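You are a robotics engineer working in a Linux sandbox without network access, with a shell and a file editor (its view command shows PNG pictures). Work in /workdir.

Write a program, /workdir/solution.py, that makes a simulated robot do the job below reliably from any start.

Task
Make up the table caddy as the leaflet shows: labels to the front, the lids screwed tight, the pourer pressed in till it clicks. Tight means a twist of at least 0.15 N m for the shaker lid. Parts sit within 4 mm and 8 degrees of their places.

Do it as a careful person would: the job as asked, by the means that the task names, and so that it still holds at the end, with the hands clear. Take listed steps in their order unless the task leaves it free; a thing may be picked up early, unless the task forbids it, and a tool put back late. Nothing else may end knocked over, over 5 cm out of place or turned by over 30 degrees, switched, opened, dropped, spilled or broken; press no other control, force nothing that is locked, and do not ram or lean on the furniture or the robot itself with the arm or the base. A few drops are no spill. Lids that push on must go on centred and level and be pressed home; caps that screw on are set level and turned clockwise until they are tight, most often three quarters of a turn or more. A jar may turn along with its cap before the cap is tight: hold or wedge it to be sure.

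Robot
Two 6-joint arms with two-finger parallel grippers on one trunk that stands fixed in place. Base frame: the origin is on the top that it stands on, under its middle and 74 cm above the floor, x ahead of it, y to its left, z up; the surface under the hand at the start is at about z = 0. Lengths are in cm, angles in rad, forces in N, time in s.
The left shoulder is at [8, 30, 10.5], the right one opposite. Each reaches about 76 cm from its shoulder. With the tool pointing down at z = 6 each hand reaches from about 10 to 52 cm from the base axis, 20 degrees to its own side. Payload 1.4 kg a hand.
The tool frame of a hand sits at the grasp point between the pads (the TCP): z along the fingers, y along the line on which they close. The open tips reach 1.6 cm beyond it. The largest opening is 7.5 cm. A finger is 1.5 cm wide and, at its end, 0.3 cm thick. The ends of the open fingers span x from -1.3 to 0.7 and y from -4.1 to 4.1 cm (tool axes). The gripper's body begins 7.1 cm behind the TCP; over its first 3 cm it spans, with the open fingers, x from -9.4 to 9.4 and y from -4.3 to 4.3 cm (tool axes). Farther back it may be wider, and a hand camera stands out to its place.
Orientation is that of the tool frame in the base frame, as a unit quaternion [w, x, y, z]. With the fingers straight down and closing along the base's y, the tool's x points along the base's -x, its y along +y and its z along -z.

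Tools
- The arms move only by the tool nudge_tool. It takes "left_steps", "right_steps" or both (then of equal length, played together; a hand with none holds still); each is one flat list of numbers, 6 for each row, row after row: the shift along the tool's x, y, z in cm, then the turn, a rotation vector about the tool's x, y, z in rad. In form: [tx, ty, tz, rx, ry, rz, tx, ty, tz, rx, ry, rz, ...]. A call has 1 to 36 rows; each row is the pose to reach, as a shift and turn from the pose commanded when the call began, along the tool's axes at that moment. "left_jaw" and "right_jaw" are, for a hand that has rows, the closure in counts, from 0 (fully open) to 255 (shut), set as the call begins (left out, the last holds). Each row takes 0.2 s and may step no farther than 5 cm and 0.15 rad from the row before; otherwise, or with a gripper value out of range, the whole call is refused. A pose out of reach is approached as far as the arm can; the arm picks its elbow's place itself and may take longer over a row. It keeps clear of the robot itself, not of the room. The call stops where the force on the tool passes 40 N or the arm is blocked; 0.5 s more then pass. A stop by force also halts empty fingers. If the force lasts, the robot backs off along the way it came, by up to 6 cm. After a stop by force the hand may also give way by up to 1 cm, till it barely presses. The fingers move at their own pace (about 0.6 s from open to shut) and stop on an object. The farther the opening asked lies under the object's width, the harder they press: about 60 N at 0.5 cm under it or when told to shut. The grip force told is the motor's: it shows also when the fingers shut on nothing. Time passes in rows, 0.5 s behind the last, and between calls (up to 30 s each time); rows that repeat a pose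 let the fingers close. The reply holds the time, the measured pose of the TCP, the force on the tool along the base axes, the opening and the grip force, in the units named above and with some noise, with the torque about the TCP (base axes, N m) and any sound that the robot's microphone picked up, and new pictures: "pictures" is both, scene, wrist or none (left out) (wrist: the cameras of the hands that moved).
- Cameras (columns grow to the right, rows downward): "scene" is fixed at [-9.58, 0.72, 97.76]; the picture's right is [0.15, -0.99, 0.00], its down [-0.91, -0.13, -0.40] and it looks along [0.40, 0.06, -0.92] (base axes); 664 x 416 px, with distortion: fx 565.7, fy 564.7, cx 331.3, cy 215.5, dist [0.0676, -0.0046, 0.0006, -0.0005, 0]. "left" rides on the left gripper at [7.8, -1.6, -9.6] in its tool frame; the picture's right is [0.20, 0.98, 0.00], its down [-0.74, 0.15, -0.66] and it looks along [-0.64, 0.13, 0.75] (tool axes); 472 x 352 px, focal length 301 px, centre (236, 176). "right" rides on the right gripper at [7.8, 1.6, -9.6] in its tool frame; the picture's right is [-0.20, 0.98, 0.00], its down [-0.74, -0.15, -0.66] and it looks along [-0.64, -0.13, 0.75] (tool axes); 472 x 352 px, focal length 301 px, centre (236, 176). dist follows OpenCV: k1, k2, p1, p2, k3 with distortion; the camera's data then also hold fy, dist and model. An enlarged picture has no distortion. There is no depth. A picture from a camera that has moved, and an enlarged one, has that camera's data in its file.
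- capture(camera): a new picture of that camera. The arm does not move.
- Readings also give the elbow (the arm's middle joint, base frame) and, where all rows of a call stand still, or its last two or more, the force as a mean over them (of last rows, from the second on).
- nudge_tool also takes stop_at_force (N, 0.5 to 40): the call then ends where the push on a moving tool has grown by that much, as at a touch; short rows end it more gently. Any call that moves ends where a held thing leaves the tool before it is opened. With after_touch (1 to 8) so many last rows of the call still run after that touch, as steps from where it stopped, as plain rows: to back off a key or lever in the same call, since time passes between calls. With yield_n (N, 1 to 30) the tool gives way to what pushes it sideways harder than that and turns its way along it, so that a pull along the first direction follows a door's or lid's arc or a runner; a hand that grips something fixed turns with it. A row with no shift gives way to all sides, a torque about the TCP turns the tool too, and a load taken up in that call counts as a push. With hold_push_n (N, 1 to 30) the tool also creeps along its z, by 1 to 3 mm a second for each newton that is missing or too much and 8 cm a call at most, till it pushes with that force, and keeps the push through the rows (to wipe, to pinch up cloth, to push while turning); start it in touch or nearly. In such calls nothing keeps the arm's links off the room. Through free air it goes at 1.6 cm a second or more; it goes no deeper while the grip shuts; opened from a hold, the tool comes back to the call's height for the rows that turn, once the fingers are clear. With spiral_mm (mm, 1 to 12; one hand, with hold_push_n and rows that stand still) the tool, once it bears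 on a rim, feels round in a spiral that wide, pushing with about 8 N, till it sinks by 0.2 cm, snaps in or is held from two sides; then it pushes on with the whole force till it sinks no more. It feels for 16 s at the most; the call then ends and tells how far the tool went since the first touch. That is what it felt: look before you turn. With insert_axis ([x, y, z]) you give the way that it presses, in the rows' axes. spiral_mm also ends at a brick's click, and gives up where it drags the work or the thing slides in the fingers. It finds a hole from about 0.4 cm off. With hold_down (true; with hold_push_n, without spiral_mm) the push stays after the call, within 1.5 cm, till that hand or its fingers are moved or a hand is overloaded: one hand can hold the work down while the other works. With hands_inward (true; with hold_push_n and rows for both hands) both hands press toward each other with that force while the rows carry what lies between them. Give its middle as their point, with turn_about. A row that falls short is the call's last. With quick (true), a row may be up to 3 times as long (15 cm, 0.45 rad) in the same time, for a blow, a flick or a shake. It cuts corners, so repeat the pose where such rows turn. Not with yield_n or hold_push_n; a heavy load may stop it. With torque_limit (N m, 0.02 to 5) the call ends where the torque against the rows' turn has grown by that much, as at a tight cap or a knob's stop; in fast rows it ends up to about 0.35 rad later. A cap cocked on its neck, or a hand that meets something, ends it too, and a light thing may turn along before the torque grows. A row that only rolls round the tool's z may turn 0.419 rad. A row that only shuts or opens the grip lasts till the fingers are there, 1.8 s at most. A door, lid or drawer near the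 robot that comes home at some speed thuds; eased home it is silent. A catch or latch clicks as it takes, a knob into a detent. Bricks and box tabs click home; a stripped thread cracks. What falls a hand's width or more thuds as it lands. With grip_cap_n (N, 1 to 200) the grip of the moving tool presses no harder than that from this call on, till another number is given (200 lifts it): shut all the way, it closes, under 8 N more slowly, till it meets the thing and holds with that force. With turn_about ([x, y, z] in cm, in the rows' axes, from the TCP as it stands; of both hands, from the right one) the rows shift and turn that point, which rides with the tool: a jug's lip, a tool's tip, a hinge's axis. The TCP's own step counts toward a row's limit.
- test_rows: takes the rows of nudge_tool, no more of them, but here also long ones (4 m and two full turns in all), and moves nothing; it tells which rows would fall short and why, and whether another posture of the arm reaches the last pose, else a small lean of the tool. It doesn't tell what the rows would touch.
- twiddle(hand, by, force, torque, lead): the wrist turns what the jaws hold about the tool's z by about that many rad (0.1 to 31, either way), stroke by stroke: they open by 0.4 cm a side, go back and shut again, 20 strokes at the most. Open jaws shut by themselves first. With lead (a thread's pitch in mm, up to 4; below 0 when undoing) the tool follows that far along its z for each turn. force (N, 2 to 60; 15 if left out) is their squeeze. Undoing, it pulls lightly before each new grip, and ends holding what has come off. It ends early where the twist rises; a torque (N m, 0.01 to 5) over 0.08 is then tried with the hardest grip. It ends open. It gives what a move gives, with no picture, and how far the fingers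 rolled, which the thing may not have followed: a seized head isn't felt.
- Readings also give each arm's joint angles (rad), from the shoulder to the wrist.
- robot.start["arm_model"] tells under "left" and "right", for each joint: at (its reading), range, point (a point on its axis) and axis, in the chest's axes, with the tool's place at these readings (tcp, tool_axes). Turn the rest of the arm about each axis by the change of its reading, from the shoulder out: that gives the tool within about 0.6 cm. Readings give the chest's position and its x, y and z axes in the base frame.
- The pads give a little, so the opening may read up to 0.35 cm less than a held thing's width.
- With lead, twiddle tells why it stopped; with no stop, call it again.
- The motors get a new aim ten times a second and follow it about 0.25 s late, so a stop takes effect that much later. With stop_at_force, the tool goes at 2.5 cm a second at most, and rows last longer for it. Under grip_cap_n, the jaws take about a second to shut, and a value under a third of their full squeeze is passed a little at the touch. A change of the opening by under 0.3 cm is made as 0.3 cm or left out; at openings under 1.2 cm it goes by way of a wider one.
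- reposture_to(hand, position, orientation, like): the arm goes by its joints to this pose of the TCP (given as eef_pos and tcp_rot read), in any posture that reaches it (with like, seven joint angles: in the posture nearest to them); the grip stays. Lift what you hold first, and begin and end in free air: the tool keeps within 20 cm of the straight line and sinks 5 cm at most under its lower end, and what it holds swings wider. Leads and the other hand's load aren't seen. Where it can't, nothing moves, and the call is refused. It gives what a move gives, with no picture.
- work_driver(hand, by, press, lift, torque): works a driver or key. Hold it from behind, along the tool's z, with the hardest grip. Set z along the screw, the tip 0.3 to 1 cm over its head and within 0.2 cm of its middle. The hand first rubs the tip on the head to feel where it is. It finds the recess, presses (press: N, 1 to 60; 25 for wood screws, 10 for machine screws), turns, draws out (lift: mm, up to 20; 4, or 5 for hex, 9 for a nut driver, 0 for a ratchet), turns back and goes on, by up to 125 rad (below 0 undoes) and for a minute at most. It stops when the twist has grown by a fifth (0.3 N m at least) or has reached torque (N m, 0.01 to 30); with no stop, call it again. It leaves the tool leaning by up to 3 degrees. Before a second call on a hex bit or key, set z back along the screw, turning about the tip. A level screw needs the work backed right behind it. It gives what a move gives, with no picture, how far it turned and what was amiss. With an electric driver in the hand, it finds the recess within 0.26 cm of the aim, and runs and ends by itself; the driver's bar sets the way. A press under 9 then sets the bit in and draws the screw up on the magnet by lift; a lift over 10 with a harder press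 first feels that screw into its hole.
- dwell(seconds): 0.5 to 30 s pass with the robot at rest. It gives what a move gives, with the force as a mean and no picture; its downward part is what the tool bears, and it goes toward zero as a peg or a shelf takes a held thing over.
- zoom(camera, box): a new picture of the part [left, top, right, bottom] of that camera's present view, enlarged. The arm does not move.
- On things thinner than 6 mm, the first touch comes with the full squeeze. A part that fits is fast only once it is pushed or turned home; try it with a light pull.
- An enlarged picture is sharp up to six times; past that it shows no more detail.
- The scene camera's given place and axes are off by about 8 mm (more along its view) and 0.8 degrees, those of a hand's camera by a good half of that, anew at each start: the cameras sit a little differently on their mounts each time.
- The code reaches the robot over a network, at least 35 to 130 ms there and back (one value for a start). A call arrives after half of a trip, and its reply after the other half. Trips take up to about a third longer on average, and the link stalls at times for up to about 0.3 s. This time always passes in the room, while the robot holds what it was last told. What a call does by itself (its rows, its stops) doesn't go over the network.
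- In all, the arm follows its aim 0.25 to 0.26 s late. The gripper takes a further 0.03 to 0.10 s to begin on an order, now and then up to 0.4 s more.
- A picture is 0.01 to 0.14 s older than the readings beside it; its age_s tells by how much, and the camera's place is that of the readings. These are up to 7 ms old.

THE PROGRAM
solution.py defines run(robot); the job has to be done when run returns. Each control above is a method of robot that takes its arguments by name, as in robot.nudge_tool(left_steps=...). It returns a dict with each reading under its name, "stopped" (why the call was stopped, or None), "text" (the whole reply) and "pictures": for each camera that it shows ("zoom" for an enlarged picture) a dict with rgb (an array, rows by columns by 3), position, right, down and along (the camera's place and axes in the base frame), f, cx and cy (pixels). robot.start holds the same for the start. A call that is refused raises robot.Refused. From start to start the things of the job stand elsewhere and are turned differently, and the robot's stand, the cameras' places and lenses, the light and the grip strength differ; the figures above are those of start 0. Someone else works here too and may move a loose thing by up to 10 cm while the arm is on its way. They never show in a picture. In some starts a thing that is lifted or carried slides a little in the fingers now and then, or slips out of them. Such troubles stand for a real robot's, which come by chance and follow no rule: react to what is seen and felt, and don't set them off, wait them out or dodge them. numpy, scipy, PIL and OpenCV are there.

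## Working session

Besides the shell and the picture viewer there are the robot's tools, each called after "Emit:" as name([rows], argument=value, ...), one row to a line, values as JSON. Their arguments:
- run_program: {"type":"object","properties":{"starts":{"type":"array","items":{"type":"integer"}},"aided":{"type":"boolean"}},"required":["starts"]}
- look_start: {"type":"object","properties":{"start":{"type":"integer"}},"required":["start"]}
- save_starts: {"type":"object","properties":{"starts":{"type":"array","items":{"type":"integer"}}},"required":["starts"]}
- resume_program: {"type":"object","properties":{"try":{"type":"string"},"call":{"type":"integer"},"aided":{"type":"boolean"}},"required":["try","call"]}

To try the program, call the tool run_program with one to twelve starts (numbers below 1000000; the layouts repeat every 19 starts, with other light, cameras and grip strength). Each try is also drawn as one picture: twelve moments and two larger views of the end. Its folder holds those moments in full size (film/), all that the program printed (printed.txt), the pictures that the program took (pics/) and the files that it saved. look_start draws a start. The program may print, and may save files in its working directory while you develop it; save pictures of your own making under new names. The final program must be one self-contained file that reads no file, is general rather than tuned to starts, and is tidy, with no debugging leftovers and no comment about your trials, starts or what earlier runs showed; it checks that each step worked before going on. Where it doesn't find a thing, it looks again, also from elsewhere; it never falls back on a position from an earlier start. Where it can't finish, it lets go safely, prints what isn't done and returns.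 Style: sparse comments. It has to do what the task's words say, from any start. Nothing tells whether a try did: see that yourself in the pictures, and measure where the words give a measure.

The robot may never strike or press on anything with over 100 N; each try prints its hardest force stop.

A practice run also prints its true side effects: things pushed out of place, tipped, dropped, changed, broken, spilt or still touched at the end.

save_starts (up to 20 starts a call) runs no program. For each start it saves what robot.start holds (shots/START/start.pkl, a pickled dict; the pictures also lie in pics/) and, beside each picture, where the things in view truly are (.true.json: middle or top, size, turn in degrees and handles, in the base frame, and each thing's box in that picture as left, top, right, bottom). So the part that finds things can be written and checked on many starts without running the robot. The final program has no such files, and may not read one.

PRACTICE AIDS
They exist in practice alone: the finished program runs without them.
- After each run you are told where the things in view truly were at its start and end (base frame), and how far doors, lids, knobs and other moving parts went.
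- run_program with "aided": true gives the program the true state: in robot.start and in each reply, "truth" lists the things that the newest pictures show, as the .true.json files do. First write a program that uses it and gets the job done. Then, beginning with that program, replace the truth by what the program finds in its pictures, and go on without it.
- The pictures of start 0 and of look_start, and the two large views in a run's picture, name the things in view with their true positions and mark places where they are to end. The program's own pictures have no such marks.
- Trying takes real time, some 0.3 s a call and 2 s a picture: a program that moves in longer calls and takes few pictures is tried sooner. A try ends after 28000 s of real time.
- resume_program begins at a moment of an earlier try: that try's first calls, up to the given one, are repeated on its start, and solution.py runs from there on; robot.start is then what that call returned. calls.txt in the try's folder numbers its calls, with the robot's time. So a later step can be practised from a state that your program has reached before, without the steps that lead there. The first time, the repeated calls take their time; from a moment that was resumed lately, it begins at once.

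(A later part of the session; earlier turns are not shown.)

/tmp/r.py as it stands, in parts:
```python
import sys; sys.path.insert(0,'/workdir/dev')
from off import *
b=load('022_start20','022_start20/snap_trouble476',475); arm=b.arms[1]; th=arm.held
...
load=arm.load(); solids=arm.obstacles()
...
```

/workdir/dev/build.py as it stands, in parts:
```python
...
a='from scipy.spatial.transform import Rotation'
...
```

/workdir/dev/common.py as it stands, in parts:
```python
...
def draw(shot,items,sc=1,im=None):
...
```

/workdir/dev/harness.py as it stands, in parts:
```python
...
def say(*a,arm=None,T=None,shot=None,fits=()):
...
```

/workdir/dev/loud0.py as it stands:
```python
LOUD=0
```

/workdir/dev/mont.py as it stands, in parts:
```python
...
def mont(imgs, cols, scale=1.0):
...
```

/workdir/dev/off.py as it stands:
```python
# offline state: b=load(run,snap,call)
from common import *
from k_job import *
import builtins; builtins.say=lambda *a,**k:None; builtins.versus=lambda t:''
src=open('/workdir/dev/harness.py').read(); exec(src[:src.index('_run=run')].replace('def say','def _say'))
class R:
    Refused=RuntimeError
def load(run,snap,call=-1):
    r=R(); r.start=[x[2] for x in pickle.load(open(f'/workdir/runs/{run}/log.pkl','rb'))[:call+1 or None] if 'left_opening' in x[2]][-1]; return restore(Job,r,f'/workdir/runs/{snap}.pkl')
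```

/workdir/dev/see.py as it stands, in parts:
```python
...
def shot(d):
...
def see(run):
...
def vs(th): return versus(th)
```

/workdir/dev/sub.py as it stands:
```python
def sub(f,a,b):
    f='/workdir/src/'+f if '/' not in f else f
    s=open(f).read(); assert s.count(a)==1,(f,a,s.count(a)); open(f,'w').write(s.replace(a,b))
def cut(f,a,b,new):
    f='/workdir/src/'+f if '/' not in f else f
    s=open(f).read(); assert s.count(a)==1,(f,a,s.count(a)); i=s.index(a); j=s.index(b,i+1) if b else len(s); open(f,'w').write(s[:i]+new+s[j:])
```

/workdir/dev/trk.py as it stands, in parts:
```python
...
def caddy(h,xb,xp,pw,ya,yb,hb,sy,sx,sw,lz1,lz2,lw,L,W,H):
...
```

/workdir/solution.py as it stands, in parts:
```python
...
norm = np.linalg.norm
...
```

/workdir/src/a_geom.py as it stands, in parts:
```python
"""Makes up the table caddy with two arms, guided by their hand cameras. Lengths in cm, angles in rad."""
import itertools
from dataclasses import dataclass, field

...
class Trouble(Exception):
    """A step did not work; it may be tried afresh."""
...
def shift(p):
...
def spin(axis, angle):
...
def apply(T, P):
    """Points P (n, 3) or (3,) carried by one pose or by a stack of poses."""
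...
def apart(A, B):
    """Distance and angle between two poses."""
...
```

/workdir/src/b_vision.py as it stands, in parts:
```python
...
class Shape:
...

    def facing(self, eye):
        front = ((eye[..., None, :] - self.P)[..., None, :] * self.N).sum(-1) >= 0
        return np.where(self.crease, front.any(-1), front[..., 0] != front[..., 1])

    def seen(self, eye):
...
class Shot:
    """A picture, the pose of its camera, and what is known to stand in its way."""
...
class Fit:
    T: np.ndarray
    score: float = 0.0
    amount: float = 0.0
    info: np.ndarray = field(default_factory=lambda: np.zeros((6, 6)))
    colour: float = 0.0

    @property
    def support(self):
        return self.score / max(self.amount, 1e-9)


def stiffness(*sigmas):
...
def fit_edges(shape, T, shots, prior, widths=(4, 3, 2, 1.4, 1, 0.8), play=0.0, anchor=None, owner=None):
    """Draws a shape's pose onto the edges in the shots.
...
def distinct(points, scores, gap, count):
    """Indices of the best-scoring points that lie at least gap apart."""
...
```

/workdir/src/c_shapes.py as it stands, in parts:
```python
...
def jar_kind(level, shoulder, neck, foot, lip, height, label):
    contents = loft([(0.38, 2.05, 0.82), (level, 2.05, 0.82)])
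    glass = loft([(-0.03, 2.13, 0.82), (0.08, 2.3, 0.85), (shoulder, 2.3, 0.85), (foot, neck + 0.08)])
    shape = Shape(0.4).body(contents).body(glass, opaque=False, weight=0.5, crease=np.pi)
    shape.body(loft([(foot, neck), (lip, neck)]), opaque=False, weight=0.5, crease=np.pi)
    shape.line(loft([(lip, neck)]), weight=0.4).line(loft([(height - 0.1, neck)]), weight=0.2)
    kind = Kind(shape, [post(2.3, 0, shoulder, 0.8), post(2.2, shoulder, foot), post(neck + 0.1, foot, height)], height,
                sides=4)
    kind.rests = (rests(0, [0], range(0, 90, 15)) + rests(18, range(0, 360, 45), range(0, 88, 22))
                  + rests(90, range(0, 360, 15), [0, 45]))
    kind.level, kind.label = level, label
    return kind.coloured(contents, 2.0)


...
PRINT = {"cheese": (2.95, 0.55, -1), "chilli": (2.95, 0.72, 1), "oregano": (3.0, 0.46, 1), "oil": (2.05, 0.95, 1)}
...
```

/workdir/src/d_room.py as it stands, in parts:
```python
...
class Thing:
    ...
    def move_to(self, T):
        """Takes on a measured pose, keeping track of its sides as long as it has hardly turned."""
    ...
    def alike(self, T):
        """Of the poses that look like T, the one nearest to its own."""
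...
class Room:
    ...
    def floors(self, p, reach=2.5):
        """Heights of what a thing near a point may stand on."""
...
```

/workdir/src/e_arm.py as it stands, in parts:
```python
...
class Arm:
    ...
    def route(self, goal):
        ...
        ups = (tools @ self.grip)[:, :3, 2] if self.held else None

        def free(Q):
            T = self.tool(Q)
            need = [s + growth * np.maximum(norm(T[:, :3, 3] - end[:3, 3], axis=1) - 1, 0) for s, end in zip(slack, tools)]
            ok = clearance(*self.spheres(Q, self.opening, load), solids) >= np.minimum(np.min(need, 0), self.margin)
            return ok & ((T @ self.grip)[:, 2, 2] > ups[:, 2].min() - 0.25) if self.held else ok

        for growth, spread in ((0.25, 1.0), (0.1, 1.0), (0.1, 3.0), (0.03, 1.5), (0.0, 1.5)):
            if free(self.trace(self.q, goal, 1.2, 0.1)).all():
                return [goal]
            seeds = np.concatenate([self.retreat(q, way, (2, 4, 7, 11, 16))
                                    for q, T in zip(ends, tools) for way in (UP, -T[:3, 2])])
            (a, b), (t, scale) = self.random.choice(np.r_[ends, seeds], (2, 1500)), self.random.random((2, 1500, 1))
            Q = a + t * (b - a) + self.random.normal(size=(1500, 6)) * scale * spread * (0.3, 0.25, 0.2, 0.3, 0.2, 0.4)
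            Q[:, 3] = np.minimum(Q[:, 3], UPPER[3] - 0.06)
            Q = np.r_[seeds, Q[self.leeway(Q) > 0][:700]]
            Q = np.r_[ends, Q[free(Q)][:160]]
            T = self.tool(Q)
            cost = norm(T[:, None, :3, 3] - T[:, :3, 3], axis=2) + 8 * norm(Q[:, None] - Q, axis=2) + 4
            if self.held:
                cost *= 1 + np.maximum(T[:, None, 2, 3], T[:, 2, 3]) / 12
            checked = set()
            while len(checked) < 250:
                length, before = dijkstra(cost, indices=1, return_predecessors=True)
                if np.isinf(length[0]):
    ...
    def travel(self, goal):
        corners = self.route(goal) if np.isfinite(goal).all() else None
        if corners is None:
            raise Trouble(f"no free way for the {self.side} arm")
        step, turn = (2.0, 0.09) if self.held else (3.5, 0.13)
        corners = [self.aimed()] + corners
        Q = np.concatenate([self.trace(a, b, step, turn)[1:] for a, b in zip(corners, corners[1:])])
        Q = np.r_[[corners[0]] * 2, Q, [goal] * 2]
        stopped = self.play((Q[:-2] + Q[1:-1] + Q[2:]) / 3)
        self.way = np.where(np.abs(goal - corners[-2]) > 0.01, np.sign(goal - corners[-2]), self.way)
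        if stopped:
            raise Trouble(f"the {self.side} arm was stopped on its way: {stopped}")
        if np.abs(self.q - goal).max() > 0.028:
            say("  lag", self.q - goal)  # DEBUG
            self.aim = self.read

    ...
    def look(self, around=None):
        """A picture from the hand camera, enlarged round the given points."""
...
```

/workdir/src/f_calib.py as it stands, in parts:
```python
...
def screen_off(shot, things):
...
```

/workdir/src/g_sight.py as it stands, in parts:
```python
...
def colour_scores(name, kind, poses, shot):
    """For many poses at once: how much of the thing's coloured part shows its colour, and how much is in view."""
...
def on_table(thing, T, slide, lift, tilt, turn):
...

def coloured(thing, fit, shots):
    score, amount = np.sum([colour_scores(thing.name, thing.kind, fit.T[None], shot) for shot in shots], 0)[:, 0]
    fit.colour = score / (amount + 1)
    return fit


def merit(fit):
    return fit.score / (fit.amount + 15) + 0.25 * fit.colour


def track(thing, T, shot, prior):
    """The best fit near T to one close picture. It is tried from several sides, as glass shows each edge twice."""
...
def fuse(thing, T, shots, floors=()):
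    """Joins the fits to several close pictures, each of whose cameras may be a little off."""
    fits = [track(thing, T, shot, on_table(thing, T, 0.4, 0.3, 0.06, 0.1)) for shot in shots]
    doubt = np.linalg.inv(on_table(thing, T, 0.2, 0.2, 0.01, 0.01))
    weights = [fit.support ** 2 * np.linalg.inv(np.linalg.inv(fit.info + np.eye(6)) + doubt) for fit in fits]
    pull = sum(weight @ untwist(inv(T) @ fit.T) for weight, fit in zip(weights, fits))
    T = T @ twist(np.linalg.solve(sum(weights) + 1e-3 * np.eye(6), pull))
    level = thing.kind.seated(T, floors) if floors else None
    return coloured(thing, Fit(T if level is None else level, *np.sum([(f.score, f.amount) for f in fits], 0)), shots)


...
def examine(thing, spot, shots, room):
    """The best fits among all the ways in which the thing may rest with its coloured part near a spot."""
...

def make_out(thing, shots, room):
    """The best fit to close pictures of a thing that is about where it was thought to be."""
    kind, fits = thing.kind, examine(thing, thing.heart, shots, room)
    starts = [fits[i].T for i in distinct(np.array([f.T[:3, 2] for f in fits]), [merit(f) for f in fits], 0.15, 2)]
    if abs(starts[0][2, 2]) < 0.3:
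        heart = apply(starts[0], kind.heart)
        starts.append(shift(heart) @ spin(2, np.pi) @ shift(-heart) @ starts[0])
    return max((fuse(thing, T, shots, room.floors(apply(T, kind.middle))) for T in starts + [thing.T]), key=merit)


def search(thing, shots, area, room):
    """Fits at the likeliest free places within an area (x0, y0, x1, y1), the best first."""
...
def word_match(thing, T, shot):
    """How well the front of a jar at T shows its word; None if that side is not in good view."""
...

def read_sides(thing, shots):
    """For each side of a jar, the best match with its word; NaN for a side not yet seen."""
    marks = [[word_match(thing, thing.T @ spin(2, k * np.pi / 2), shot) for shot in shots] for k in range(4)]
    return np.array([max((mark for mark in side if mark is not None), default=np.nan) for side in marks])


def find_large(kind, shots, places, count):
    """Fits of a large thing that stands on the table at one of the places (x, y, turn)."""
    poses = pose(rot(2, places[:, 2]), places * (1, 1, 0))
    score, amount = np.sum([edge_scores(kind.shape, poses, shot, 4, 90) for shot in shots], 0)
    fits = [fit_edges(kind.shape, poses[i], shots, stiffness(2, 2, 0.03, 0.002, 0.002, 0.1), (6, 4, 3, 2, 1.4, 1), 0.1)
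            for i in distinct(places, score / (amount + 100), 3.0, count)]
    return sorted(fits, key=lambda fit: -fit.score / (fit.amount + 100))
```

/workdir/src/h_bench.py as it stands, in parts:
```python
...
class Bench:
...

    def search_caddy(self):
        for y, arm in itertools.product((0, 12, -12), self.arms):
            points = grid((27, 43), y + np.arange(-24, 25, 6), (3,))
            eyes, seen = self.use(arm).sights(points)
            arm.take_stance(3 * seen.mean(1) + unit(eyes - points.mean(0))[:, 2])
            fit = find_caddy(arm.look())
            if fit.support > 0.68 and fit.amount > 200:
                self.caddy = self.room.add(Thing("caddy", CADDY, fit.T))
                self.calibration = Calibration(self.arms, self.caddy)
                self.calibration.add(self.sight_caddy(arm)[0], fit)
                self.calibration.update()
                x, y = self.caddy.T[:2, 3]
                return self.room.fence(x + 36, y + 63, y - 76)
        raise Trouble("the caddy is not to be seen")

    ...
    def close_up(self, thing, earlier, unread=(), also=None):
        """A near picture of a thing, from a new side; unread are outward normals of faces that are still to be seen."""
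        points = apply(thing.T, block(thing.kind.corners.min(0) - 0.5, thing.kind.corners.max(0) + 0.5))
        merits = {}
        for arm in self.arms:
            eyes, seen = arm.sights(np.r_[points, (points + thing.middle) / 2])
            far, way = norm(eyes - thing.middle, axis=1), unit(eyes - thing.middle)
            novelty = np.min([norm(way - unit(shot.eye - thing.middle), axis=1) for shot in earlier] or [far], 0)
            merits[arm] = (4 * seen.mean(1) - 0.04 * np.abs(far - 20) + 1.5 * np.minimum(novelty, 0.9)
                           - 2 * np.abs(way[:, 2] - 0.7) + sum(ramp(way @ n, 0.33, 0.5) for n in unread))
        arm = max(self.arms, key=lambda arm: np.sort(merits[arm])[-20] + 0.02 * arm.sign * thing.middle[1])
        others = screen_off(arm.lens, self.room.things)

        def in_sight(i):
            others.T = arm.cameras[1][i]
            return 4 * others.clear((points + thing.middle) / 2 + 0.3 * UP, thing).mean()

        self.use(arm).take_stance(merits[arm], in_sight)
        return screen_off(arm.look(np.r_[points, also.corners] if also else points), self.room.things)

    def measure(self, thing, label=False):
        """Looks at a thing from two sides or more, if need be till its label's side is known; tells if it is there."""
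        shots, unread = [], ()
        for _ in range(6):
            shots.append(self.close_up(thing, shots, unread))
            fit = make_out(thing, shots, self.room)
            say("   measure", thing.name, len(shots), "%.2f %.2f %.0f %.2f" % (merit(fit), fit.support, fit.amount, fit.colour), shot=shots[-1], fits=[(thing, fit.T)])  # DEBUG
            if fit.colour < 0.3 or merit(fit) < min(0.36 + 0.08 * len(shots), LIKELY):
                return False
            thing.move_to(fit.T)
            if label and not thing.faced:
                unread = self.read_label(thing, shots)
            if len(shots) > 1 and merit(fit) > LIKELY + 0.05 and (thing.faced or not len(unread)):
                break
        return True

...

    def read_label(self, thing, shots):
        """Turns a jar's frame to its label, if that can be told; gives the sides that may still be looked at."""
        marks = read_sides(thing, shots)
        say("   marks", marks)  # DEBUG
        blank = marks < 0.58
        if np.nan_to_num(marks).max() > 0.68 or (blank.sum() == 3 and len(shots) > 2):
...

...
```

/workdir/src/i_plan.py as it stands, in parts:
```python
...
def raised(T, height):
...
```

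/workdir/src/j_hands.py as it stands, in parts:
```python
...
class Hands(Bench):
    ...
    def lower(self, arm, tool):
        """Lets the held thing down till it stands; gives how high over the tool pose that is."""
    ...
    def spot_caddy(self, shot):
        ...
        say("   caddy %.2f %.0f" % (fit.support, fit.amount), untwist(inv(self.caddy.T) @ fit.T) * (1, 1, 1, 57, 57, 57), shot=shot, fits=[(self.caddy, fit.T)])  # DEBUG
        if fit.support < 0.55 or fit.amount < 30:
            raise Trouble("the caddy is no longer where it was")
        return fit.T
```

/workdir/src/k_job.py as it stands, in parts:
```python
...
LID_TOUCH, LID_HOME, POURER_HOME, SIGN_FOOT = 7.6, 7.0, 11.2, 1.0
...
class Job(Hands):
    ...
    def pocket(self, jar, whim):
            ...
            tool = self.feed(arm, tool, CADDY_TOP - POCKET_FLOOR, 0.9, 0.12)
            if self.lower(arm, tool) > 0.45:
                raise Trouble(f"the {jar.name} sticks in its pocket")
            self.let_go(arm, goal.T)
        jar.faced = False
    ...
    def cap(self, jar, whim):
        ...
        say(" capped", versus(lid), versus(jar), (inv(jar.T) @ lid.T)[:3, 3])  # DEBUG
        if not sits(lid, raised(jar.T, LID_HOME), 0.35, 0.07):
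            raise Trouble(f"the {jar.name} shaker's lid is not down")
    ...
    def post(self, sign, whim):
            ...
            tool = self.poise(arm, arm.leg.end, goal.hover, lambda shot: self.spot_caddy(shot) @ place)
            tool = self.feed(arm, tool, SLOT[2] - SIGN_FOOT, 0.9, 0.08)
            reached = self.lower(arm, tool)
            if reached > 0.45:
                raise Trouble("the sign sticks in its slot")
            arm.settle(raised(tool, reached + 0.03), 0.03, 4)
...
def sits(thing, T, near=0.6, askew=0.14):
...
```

```bash
cd /workdir && export OMP_NUM_THREADS=1; cat > /tmp/e2.py <<'EOF'
import sys; sys.path.insert(0,'/workdir/dev')
from sub import *
sub('e_arm.py','for growth, spread in ((0.25, 1.0), (0.1, 1.0), (0.1, 3.0), (0.03, 1.5), (0.0, 1.5)):','for growth, spread, count in ((0.25, 1, 160), (0.2, 1, 30), (0.1, 1, 70), (0.1, 3, 160), (0.03, 2, 40), (0, 2, 100)):')
sub('e_arm.py','(2, 4, 7, 11, 16))','(2, 4, 7, 11, 16, 22))')
sub('e_arm.py','Q[free(Q)][:160]]','Q[free(Q)][:count]]')
sub('e_arm.py','''        if np.abs(self.q - goal).max() > 0.028:
            say("  lag", self.q - goal)  # DEBUG
''','''        if (np.array(apart(self.read, self.aim)) > (1.3, 0.06)).any():
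            say(" lag", self.q - goal)  # DEBUG
''')
sub('b_vision.py','''    colour: float = 0.0
''','''    colour: float = 0.0
    views: list = ()  # the pose as each picture alone shows it
''')
cut('g_sight.py','def coloured(thing, fit, shots):','def merit','''def coloured(thing, fit, shots):
    views = fit.views or [fit.T] * len(shots)
    score, amount = np.sum([colour_scores(thing.name, thing.kind, T[None], shot) for T, shot in zip(views, shots)], 0)[:, 0]
    fit.colour = score / (amount + 1)
    return fit


''')
sub('g_sight.py','''    return coloured(thing, Fit(T if level is None else level, *np.sum([(f.score, f.amount) for f in fits], 0)), shots)
''','''    score, amount = np.sum([(fit.score, fit.amount) for fit in fits], 0)
    return coloured(thing, Fit(T if level is None else level, score, amount, views=[fit.T for fit in fits]), shots)
''')
cut('g_sight.py','def read_sides(thing, shots):','def find_large','''def read_sides(thing, views, shots):
    """For each side of a jar, the best match with its word; NaN for a side not yet seen."""
    marks = [[word_match(thing, T @ turn, shot) for T, shot in zip(views, shots)] for turn in thing.kind.symmetries]
    return np.array([max((mark for mark in side if mark is not None), default=np.nan) for side in marks])


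''')
sub('h_bench.py','unread = self.read_label(thing, shots)','unread = self.read_label(thing, fit, shots)')
sub('h_bench.py','def read_label(self, thing, shots):','def read_label(self, thing, fit, shots):')
sub('h_bench.py','marks = read_sides(thing, shots)','marks = read_sides(thing, [thing.alike(T) for T in fit.views], shots)')
sub('j_hands.py','''        if fit.support < 0.55 or fit.amount < 30:
''','''        if fit.amount < 30:
            return self.caddy.T
        if fit.support < 0.55:
''')
sub('k_job.py','0.9, 0.08)','0.9, 0.13)')
sub('k_job.py','''            if reached > 0.45:
                raise Trouble("the sign sticks in its slot")''','''            if abs(reached) > 0.6:
                raise Trouble("the sign does not stand on the floor of its slot")''')
sub('k_job.py','if self.lower(arm, tool) > 0.45:\n                raise Trouble(f"the {jar.name} sticks in its pocket")','if abs(self.lower(arm, tool)) > 0.6:\n                raise Trouble(f"the {jar.name} does not stand on the floor of its pocket")')
EOF
python /tmp/e2.py; python /tmp/r.py | tail -3
cat > dev/ms.py <<'EOF'
# ms.py RUN snap name i j k.. : make_out on logged shots; overlays of per-shot views for both directions
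from off import *
run=sys.argv[1]; b=load(run,run+'/snap_'+sys.argv[2]); S=pickle.load(open(f'runs/{run}/shots.pkl','rb')); th=b.room[sys.argv[3]]
def sh(k):
    d=S[int(k)][2]; s=Shot(d,d['T']); s.covered=d['covered']; s.arm=b.arms[d['side']=='right']; return screen_off(s,b.room.things)
shots=[sh(k) for k in sys.argv[4:]]; T=S[int(sys.argv[-1])][3][0][1]; ims=[]; k=th.kind
for flip in (0,1):
    h=apply(T,k.heart); F=shift(h)@spin(2,np.pi*flip)@shift(-h)@T
    f=fuse(th,F,shots,[0]); print(flip,'%.2f %.2f %.0f %.2f'%(merit(f),f.support,f.amount,f.colour),apply(f.T,k.middle),read_sides(th,f.views,shots))
    for s,V in zip(shots,f.views):
        g=track(th,F,s,on_table(th,F,.4,.3,.06,.1)); print('   %.2f %.0f'%(g.support,g.amount),apply(V,k.heart)-h); ims.append(draw(s,[(k.shape,V)],1))
cv2.imwrite('v/a.png',mont(ims,len(shots),1))
EOF
python dev/ms.py 022_start20 6 oil 63 64 65 66;  python dev/ms.py 022_start20 6 oil 80 81 82
```

```text
[17.39 41.85 34.77] [1.24 1.98] 57.756575747940424
[ 9.57 33.59 43.78] [1.24 1.98] 48.88174682055567
[array([-0.09,  0.43, -0.37, -0.51,  0.26,  0.44]), array([ 1.01, -0.02,  0.2 , -0.71,  0.23,  0.39]), array([ 1.08,  0.21,  0.33, -1.08,  0.2 ,  0.33])] 3.128814220428467
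0 0.70 0.56 637 0.61 [ 57.91 -28.49   2.28] [0.19 0.93  nan 0.3 ]
   0.60 163 [ 0.03 -0.07 -0.66]
   0.49 151 [-0.2   0.41 -0.27]
   0.53 164 [-0.09  0.14 -0.5 ]
   0.61 160 [ 0.14 -0.29 -0.51]
1 0.68 0.53 584 0.65 [ 53.84 -30.36   2.28] [0.19 0.35  nan 0.33]
   0.53 150 [-0.14 -0.33 -0.33]
   0.51 130 [-0.2   0.41 -0.26]
   0.54 141 [-0.44 -0.13 -0.61]
   0.55 163 [ 0.15 -0.28 -0.51]
0 0.72 0.54 411 0.78 [ 52.36 -30.59   2.28] [0.28 0.31  nan 0.39]
   0.49 110 [-0.09  0.38 -0.38]
   0.61 140 [ 0.09  0.11 -0.63]
   0.52 161 [-0.05 -0.51 -0.45]
1 0.73 0.55 450 0.77 [ 56.17 -28.54   2.28] [0.23 0.93  nan  nan]
   0.49 132 [-0.05  0.36 -0.41]
   0.61 155 [ 0.08  0.12 -0.63]
   0.55 163 [ 0.   -0.45 -0.47]
```

View /workdir/v/a.png

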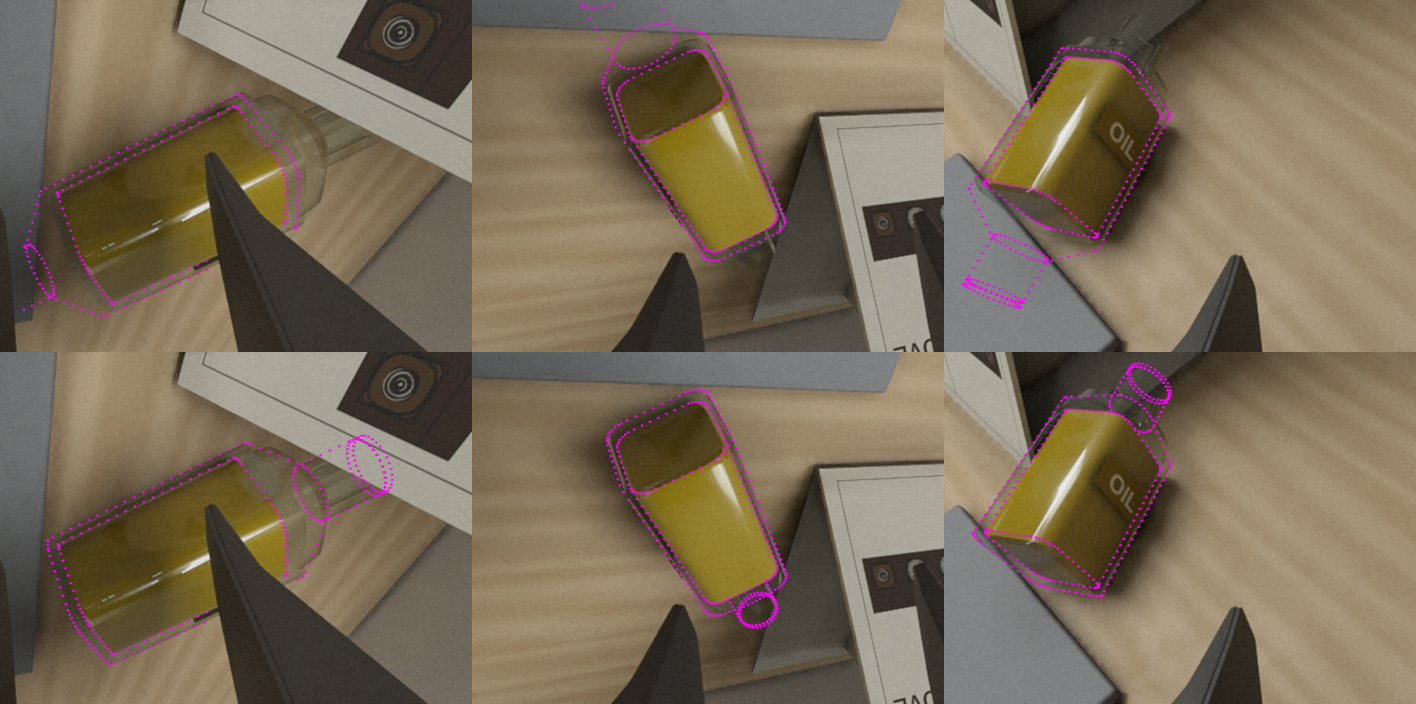

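```bash
cd /workdir && export OMP_NUM_THREADS=1; cat dev/see.py; ls runs/*/see.pkl | tr '\n' ' '; cat > dev/flip.py <<'EOF'
from see import *
import glob,copy
def top(kind):
    s=copy.copy(kind.shape); keep=s.P[:,2]>kind.level+.9
    s.P,s.D,s.N,s.crease,s.weight=s.P[keep],s.D[keep],s.N[keep],s.crease[keep],s.weight[keep]; return s
for p in sorted(glob.glob('runs/*/see.pkl')):
    run=p.split('/')[1]; D,room,shots=see(run)
    for n in PRINT:
        th=room[n]; ss=[screen_off(shot(d),room.things) for m,d in D['close'] if m==n]
        if not ss or not any(n in t['name'] and t['tilt']>60 for t in D['truth']): continue
        th.move_to(make_out(th,ss[:3],room).T); T=th.T; k=th.kind; out=''
        for flip in (0,1):
            h=apply(T,k.heart); F=shift(h)@spin(2,np.pi*flip)@shift(-h)@T; f=fuse(th,F,ss,[0])
            t=[fit_edges(top(k),V,[s],stiffness(*[.01]*3,*[.001]*3),[max(1,.04*s.f/norm(s.eye-h))],owner=th) for s,V in zip(ss,f.views)]
            out+='\n   %.2f ev %.0f top %s'%(merit(f),f.score-.3*f.amount,' '.join('%.2f/%.0f'%(x.support,x.amount) for x in t))+' word %.2f'%np.nanmax(np.r_[0,read_sides(th,f.views,ss)])
        print(run,vs(th),out)
EOF
python dev/flip.py
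```

```text
from common import *
from h_bench import *
from types import SimpleNamespace as NS
KINDS=dict(PARTS,caddy=CADDY,leaflet=LEAFLET,board=BOARD,cup=CUP,rest=REST)
exec(open('/workdir/dev/harness.py').read().split('_run=run')[0])
def shot(d):
    s=Shot(d,d['T']); s.covered=d['covered']; s.arm=NS(tint=d['tint'],side=d['side']); return s
def see(run):
    global ROBOT
    D=pickle.load(open(f'/workdir/runs/{run}/see.pkl','rb')); ROBOT=NS(truth=D['truth']); room=Room()
    for n,T in D['first']: room.add(Thing(n,KINDS[n],T))
    return D,room,[shot(d) for d in D['shots']]
def vs(th): return versus(th)
runs/011_start11/see.pkl runs/011_start18/see.pkl runs/012_start12/see.pkl runs/012_start13/see.pkl runs/012_start15/see.pkl runs/012_start7/see.pkl 011_start11 BAD oil d[-0.2  -0.34 -0.12] t90/90 y0 
   0.73 ev 189 top 0.52/27 0.45/36 0.45/36 0.53/20 word 0.92
   0.68 ev 149 top 0.20/21 0.25/34 0.33/27 0.22/24 word 0.32
011_start18 oil d[ 0.31  0.01 -0.09] t90/90 y0 
   0.75 ev 86 top 0.41/34 0.51/31 word 0.26
   0.71 ev 66 top 0.18/17 0.13/15 word 0.28
012_start12 cheese d[-0.04  0.03 -0.02] t90/90 y0 
   0.77 ev 112 top 0.60/25 0.60/25 0.55/27 word 0.80
   0.67 ev 69 top 0.13/40 0.15/40 0.16/33 word 0.42
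012_start12 BAD oil d[ 0.39  0.02 -0.09] t90/90 y0 
   0.73 ev 143 top 0.52/27 0.41/34 0.53/21 0.39/35 word 0.93
   0.69 ev 113 top 0.15/23 0.17/17 0.21/16 0.19/27 word 0.41
012_start13 oregano d[ 0.02  0.24 -0.02] t90/90 y0 
   0.72 ev 1028 top 0.33/42 0.52/21 0.47/23 0.36/42 0.54/21 0.49/23 0.35/42 0.54/21 0.50/23 0.42/41 0.54/21 0.52/23 0.48/24 0.43/42 0.56/25 0.47/42 0.56/20 0.49/35 0.48/23 0.44/42 0.53/24 0.44/42 0.55/18 0.45/35 0.45/23 0.46/42 0.52/24 0.37/41 0.57/17 0.37/41 0.00/0 word 0.89
   0.65 ev 733 top 0.17/34 0.16/36 0.20/38 0.20/41 0.16/37 0.19/38 0.15/31 0.16/36 0.16/38 0.23/35 0.15/36 0.17/38 0.17/39 0.20/35 0.15/38 0.18/34 0.18/26 0.16/16 0.18/40 0.20/35 0.17/26 0.19/35 0.20/30 0.12/15 0.18/40 0.20/34 0.15/27 0.00/0 0.16/31 0.21/20 0.00/0 word 0.41
012_start13 BAD oil d[1.32 1.94 0.  ] t0/0 y2 
   0.72 ev 278 top 0.36/33 0.55/31 0.37/34 0.49/35 0.51/33 0.53/35 word 0.92
   0.71 ev 278 top 0.36/33 0.55/31 0.37/34 0.49/35 0.51/33 0.53/35 word 0.92
012_start15 oil d[-0.01 -0.03  0.  ] t0/0 y0 
   0.76 ev 221 top 0.48/33 0.44/33 0.41/33 0.50/34 word 0.94
   0.78 ev 221 top 0.48/33 0.44/33 0.41/33 0.50/34 word 0.94
012_start7 oil d[-0.01  0.02 -0.02] t90/90 y0 
   0.68 ev 528 top 0.43/30 0.47/30 0.51/26 0.49/26 0.45/34 0.47/30 0.42/34 0.49/30 0.47/27 0.46/30 0.47/27 0.42/35 0.47/30 0.40/34 0.39/34 0.41/33 word 0.93
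   0.66 ev 407 top 0.16/26 0.18/34 0.19/29 0.20/17 0.16/16 0.17/17 0.18/36 0.17/14 0.16/16 0.19/16 0.19/16 0.13/7 0.15/14 0.17/35 0.16/27 0.20/24 word 0.36
```

```bash
cd /workdir && export OMP_NUM_THREADS=1; cat > /tmp/e3.py <<'EOF'
import sys; sys.path.insert(0,'/workdir/dev')
from sub import *
sub('a_geom.py','import itertools\n','import copy\nimport itertools\n')
sub('b_vision.py','''    def facing(self, eye):''','''    def above(self, height):
        part, keep = copy.copy(self), self.P[:, 2] > height
        part.P, part.D, part.N, part.crease, part.weight = (a[keep] for a in (self.P, self.D, self.N, self.crease, self.weight))
        return part

    def facing(self, eye):''')
sub('c_shapes.py','kind.level, kind.label = level, label','kind.neck, kind.label = shape.above(level + 0.9), label')
cut('g_sight.py','def make_out(thing, shots, room):','def search','''def neck_support(thing, fit, shots):
    """How clearly a jar's neck shows where the fit puts it: this tells the two ends of a lying jar apart."""
    fixed = stiffness(0.01, 0.01, 0.01, 0.001, 0.001, 0.001)
    necks = [fit_edges(thing.kind.neck, T, [shot], fixed, [max(1, 0.04 * shot.f / norm(shot.eye - T[:3, 3]))], owner=thing)
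             for T, shot in zip(fit.views, shots)]
    return (3 + sum(neck.score for neck in necks)) / (10 + sum(neck.amount for neck in necks))


def make_out(thing, shots, room):
    """The best fit to close pictures of a thing that is about where it was thought to be."""
    kind, fits = thing.kind, examine(thing, thing.heart, shots, room)
    starts = [fits[i].T for i in distinct(np.array([f.T[:3, 2] for f in fits]), [merit(f) for f in fits], 0.15, 2)]
    if abs(starts[0][2, 2]) < 0.3:
        heart = apply(starts[0], kind.heart)
        starts.append(shift(heart) @ spin(2, np.pi) @ shift(-heart) @ starts[0])
    fits = [fuse(thing, T, shots, room.floors(apply(T, kind.middle))) for T in starts + [thing.T]]
    return max(fits, key=lambda fit: merit(fit) + (0.4 * neck_support(thing, fit, shots) if thing.name in PRINT else 0))


''')
sub('h_bench.py','''        return screen_off(arm.look(np.r_[points, also.corners] if also else points), self.room.things)''',
'''        more = also.corners if also else 2 * thing.heart - points if abs(thing.T[2, 2]) < 0.3 else points
        return screen_off(arm.look(np.r_[points, more]), self.room.things)''')
sub('k_job.py','if not sits(lid, raised(jar.T, LID_HOME), 0.35, 0.07):','if not sits(lid, raised(jar.T, LID_HOME), 0.6, 0.07) or lid.T[2, 3] - jar.T[2, 3] > LID_HOME + 0.25:')
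EOF
python /tmp/e3.py && python dev/build.py dev/loud0.py dev/harness.py && python -c "import solution"
cat > dev/rep.py <<'EOF'
# rep.py RUN.. : short report from lines.txt
import sys,re,glob
for pat in sys.argv[1:]:
  for d in sorted(glob.glob(f'/workdir/runs/{pat}*')):
    L=[l for l in open(d+'/lines.txt').read().split('\n') if l and not l.startswith('snap')]; print('==',d.split('/')[-1]); out=[]
    for l in L:
        n,_,t=l.partition(' ')
        if t.startswith(' leg'):
            m=re.search(r'leg (BAD )?(\w+).*(left|right) tilt (\S+) w(\S+) cost (\S+) (.*)',t); out.append('%s %s%s %s%s w%s c%s%s'%(n,m[1] or '',m[2],m[3][0],m[4],m[5],m[6],'' if m[7]=='final' else ' via'))
        elif '<' in t or ' lag' in t or ('!' in t and 'torque' not in t and 'snap' not in t) or (re.match(r' \w',t) and 'BAD' in t): out.append('\n'+l[:170]+'\n')
    print(' | '.join(out).replace('\n | \n','\n'), '| overs',sum(' over ' in l for l in L),'seeks',sum(' seek ' in l for l in L),'measures',sum(' measure ' in l for l in L))
EOF
python dev/rep.py 022_start20 | cut -c1-400 | head -5
```

```text
== 022_start20
73 cheese l-15 w4.6 c1.1 | 122 chilli l-15 w4.6 c1.1 | 163 oregano r0 w4.6 c5.5 | 202 lid l0 w4.4 c3.4 | 278 lid r-15 w4.4 c6.5 | 358 lid l-15 w4.4 c8.1 | 465 oil r-120 w4.6 c18.8 via | 
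475   travel:902 < poise:1738 < set_down:1793 < fetch:1855 < pocket:1883
 | 490 oil r-120 w4.6 c19.2 via | 
504   travel:902 < poise:1738 < set_down:1793 < fetch:1855 < pocket:1883
```

Emit:
run_program(starts=[20,22,24,26], aided=true)

```text
start 20: the program ran to its end; ended at 1451 s after 713 calls; force stops 0; side effects: none; picture: runs/023_start20/film.png
truly, at the start (base frame, cm): cheese shaker middle [26.4, 19.4, 4.9], turned -176.0 degrees; chilli shaker middle [39.9, 33.1, 4.9], turned -164.0 degrees; oregano shaker middle [46.9, -24.6, 4.9], turned -38.0 degrees; oil cruet middle [57.9, -28.6, 2.3], turned -117.0 degrees; table number sign middle [36.0, -29.7, 8.4], turned -90.0 degrees; shaker lid middle [34.1, 22.0, 1.7], turned -6.0 degrees; shaker lid middle [32.1, 34.2, 1.7], turned -148.0 degrees; shaker lid middle [28.5, -25.2, 1.7], turned -90.0 degrees; oil pourer middle [29.0, -34.2, 4.1], turned -90.0 degrees; sign rest middle [36.0, -29.7, 2.6], turned -90.0 degrees; white parts board middle [37.3, 27.8, 0.4], turned -82.0 degrees; grey parts board middle [36.5, -29.8, 1.1], turned -90.0 degrees; napkin middle [36.2, -57.1, 1.6], its own corners [[40.2, -60.3, 0.1], [35.0, -66.2, 1.6], [25.8, -54.1, 0.1], [46.0, -44.5, 0.1]], 34% lying open; table caddy middle [37.7, -2.0, 2.5], turned -90.0 degrees; caddy leaflet middle [63.2, -2.0, 13.3], turned -90.0 degrees
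truly, at the end (base frame, cm): chilli shaker middle [36.4, 1.9, 5.1], turned -91.0 degrees; oregano shaker middle [36.2, -6.0, 5.1], turned -90.0 degrees; oil cruet middle [36.2, -13.7, 7.3], turned -90.0 degrees; table number sign middle [41.1, -2.0, 8.1], turned -90.0 degrees; shaker lid middle [36.2, -6.0, 8.9], turned 172.0 degrees; shaker lid middle [36.4, 1.9, 8.9], turned -17.0 degrees; oil pourer middle [36.2, -13.7, 15.4], turned -15.0 degrees; table caddy middle [37.7, -2.0, 2.5], turned -90.0 degrees; caddy leaflet middle [63.2, -2.0, 13.3], turned -90.0 degrees; sign rest middle [35.9, -29.7, 2.6], turned -90.0 degrees; grey parts board middle [36.5, -29.7, 1.1], turned -90.0 degrees; white parts board middle [37.3, 27.8, 0.4], turned -82.0 degrees
the caddy is made up
calls 714 cpu 141

start 22: the program ran to its end; ended at 1456 s after 656 calls; force stops 0; side effects: none; picture: runs/023_start22/film.png
truly, at the start (base frame, cm): cheese shaker middle [34.8, 29.0, 4.9], turned -148.0 degrees; chilli shaker middle [32.6, 36.9, 4.9], turned -71.0 degrees; oregano shaker middle [31.7, -27.8, 4.9], turned 75.0 degrees; oil cruet middle [41.6, -38.6, 2.3], turned -1.0 degrees; table number sign middle [31.2, -20.0, 8.4], turned -90.0 degrees; shaker lid middle [23.9, 33.6, 1.7], turned -124.0 degrees; shaker lid middle [25.7, 40.2, 1.7], turned -90.0 degrees; shaker lid middle [23.7, -15.5, 1.7], turned -90.0 degrees; oil pourer middle [24.2, -24.5, 4.1], turned -90.0 degrees; white parts board middle [31.7, 36.0, 0.4], turned -90.0 degrees; sign rest middle [31.2, -20.0, 2.6], turned -90.0 degrees; grey parts board middle [31.7, -20.0, 1.1], turned -90.0 degrees; napkin middle [31.2, -47.1, 1.6], its own corners [[35.2, -50.3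, 0.1], [30.0, -56.2, 1.6], [20.8, -44.1, 0.1], [41.0, -34.5, 0.0]], 34% lying open; table caddy middle [32.7, 8.0, 2.5], turned -90.0 degrees; caddy leaflet middle [56.7, 4.6, 13.3], turned -90.0 degrees
truly, at the end (base frame, cm): cheese shaker middle [31.2, 19.6, 5.1], turned -91.0 degrees; chilli shaker middle [31.3, 11.8, 5.1], turned -91.0 degrees; oregano shaker middle [31.2, 4.2, 5.1], turned -90.0 degrees; oil cruet middle [31.2, -3.8, 7.3], turned -89.0 degrees; table number sign middle [36.1, 8.1, 8.1], turned -90.0 degrees; shaker lid middle [31.2, 19.6, 8.9], turned -17.0 degrees; shaker lid middle [31.2, 4.2, 8.9], turned -39.0 degrees; shaker lid middle [31.3, 11.8, 8.9], turned 68.0 degrees; oil pourer middle [31.2, -3.8, 15.4], turned 30.0 degrees; table caddy middle [32.7, 8.0, 2.5], turned -90.0 degrees; caddy leaflet middle [56.7, 4.6, 13.3], turned -90.0 degrees; napkin middle [31.6, -46.9, 1.4], its own corners [[35.5, -50.2, 0.1], [30.6, -56.2, 1.5], [20.7, -44.1, 0.1], [41.0, -34.3, 0.2]], 36% lying open; white parts board middle [31.7, 36.0, 0.4], turned -90.0 degrees; sign rest middle [31.1, -20.0, 2.6], turned -90.0 degrees; grey parts board middle [31.7, -20.0, 1.1], turned -90.0 degrees
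the caddy is made up
calls 657 cpu 142

start 24: the program ran to its end; ended at 1465 s after 708 calls; force stops 0; side effects: none; picture: runs/023_start24/film.png
truly, at the start (base frame, cm): cheese shaker middle [44.3, 18.2, 4.9], turned 5.0 degrees; chilli shaker middle [42.8, 31.9, 4.9], turned 84.0 degrees; oregano shaker middle [47.8, -21.9, 4.9], turned 103.0 degrees; oil cruet middle [45.6, -30.9, 7.1], turned -15.0 degrees; table number sign middle [36.1, -29.2, 8.4], turned -87.0 degrees; shaker lid middle [30.2, 21.9, 1.7], turned -93.0 degrees; shaker lid middle [31.2, 35.6, 1.6], turned -113.0 degrees; shaker lid middle [28.3, -25.2, 1.7], turned -87.0 degrees; oil pourer middle [29.5, -31.0, 2.0], turned 57.0 degrees; sign rest middle [36.1, -29.2, 2.6], turned -87.0 degrees; grey parts board middle [36.6, -29.2, 1.1], turned -87.0 degrees; white parts board middle [36.4, 25.7, 0.4], turned -93.0 degrees; table caddy middle [37.7, -2.0, 2.5], turned -90.0 degrees; napkin middle [36.2, -57.1, 1.6], its own corners [[40.2, -60.3, 0.1], [35.0, -66.2, 1.6], [25.8, -54.1, 0.1], [46.0, -44.5, 0.1]], 34% lying open; caddy leaflet middle [61.8, -2.2, 13.3], turned -90.0 degrees
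truly, at the end (base frame, cm): cheese shaker middle [36.4, 9.8, 5.1], turned -91.0 degrees; chilli shaker middle [36.2, 1.8, 5.1], turned -90.0 degrees; oregano shaker middle [36.2, -5.8, 5.1], turned -91.0 degrees; oil cruet middle [36.4, -13.7, 7.3], turned -90.0 degrees; table number sign middle [36.6, -29.3, 8.4], turned -87.0 degrees; shaker lid middle [36.4, 9.8, 8.9], turned 15.0 degrees; shaker lid middle [36.2, -5.8, 8.9], turned -158.0 degrees; shaker lid middle [36.2, 1.8, 8.9], turned -15.0 degrees; oil pourer middle [30.8, -31.0, 2.0], turned -135.0 degrees; sign rest middle [36.3, -29.3, 2.6], turned -87.0 degrees; grey parts board middle [36.8, -29.3, 1.1], turned -87.0 degrees; table caddy middle [37.7, -2.0, 2.5], turned -90.0 degrees; napkin middle [36.2, -57.1, 1.6], its own corners [[40.2, -60.3, 0.1], [35.0, -66.2, 1.6], [25.8, -54.1, 0.1], [46.0, -44.5, 0.1]], 34% lying open; white parts board middle [36.4, 25.7, 0.4], turned -93.0 degrees
trouble: the pourer cannot be made out in the fingers
trouble: the pourer cannot be made out in the fingers
trouble: the pourer cannot be made out in the fingers
trouble: the pourer cannot be made out in the fingers
trouble: the pourer cannot be made out in the fingers
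trouble: the pourer cannot be made out in the fingers
not done: pourer pressed in; sign in its slot
calls 709 cpu 168

start 26: the program ran to its end; ended at 1371 s after 632 calls; force stops 0; side effects: none; picture: runs/023_start26/film.png
truly, at the start (base frame, cm): cheese shaker middle [38.0, 21.1, 4.9], turned 85.0 degrees; chilli shaker middle [48.2, 33.2, 4.9], turned -173.0 degrees; oregano shaker middle [44.8, -22.6, 4.9], turned -175.0 degrees; oil cruet middle [57.9, -42.3, 2.3], turned -22.0 degrees; table number sign middle [36.6, -30.8, 8.4], turned -93.0 degrees; shaker lid middle [29.9, 21.4, 1.7], turned -94.0 degrees; shaker lid middle [30.4, 29.8, 1.7], turned -94.0 degrees; shaker lid middle [29.4, -25.9, 1.7], turned -93.0 degrees; oil pourer middle [29.4, -35.0, 4.1], turned -93.0 degrees; sign rest middle [36.6, -30.8, 2.6], turned -93.0 degrees; grey parts board middle [37.1, -30.8, 1.1], turned -93.0 degrees; white parts board middle [36.1, 25.2, 0.4], turned -94.0 degrees; napkin middle [36.2, -57.1, 1.6], its own corners [[40.2, -60.3, 0.1], [35.0, -66.2, 1.6], [25.8, -54.1, 0.1], [46.0, -44.5, 0.1]], 34% lying open; table caddy middle [37.7, -2.0, 2.5], turned -90.0 degrees; caddy leaflet middle [63.0, 2.5, 13.3], turned -90.0 degrees
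truly, at the end (base frame, cm): cheese shaker middle [36.2, 9.6, 5.1], turned -90.0 degrees; chilli shaker middle [36.3, 2.0, 5.1], turned -91.0 degrees; oregano shaker middle [36.4, -6.0, 5.1], turned -90.0 degrees; oil cruet middle [36.2, -13.8, 7.3], turned -91.0 degrees; table number sign middle [41.1, -2.0, 8.1], turned -90.0 degrees; shaker lid middle [36.3, 2.0, 8.9], turned -22.0 degrees; shaker lid middle [36.4, -6.0, 8.9], turned 0.0 degrees; oil pourer middle [36.2, -13.8, 15.4], turned -20.0 degrees; table caddy middle [37.7, -2.0, 2.5], turned -90.0 degrees; caddy leaflet middle [63.0, 2.5, 13.3], turned -90.0 degrees; sign rest middle [36.5, -30.8, 2.6], turned -93.0 degrees; white parts board middle [36.1, 25.2, 0.4], turned -94.0 degrees; grey parts board middle [37.1, -30.8, 1.1], turned -93.0 degrees
the caddy is made up
calls 633 cpu 129
```

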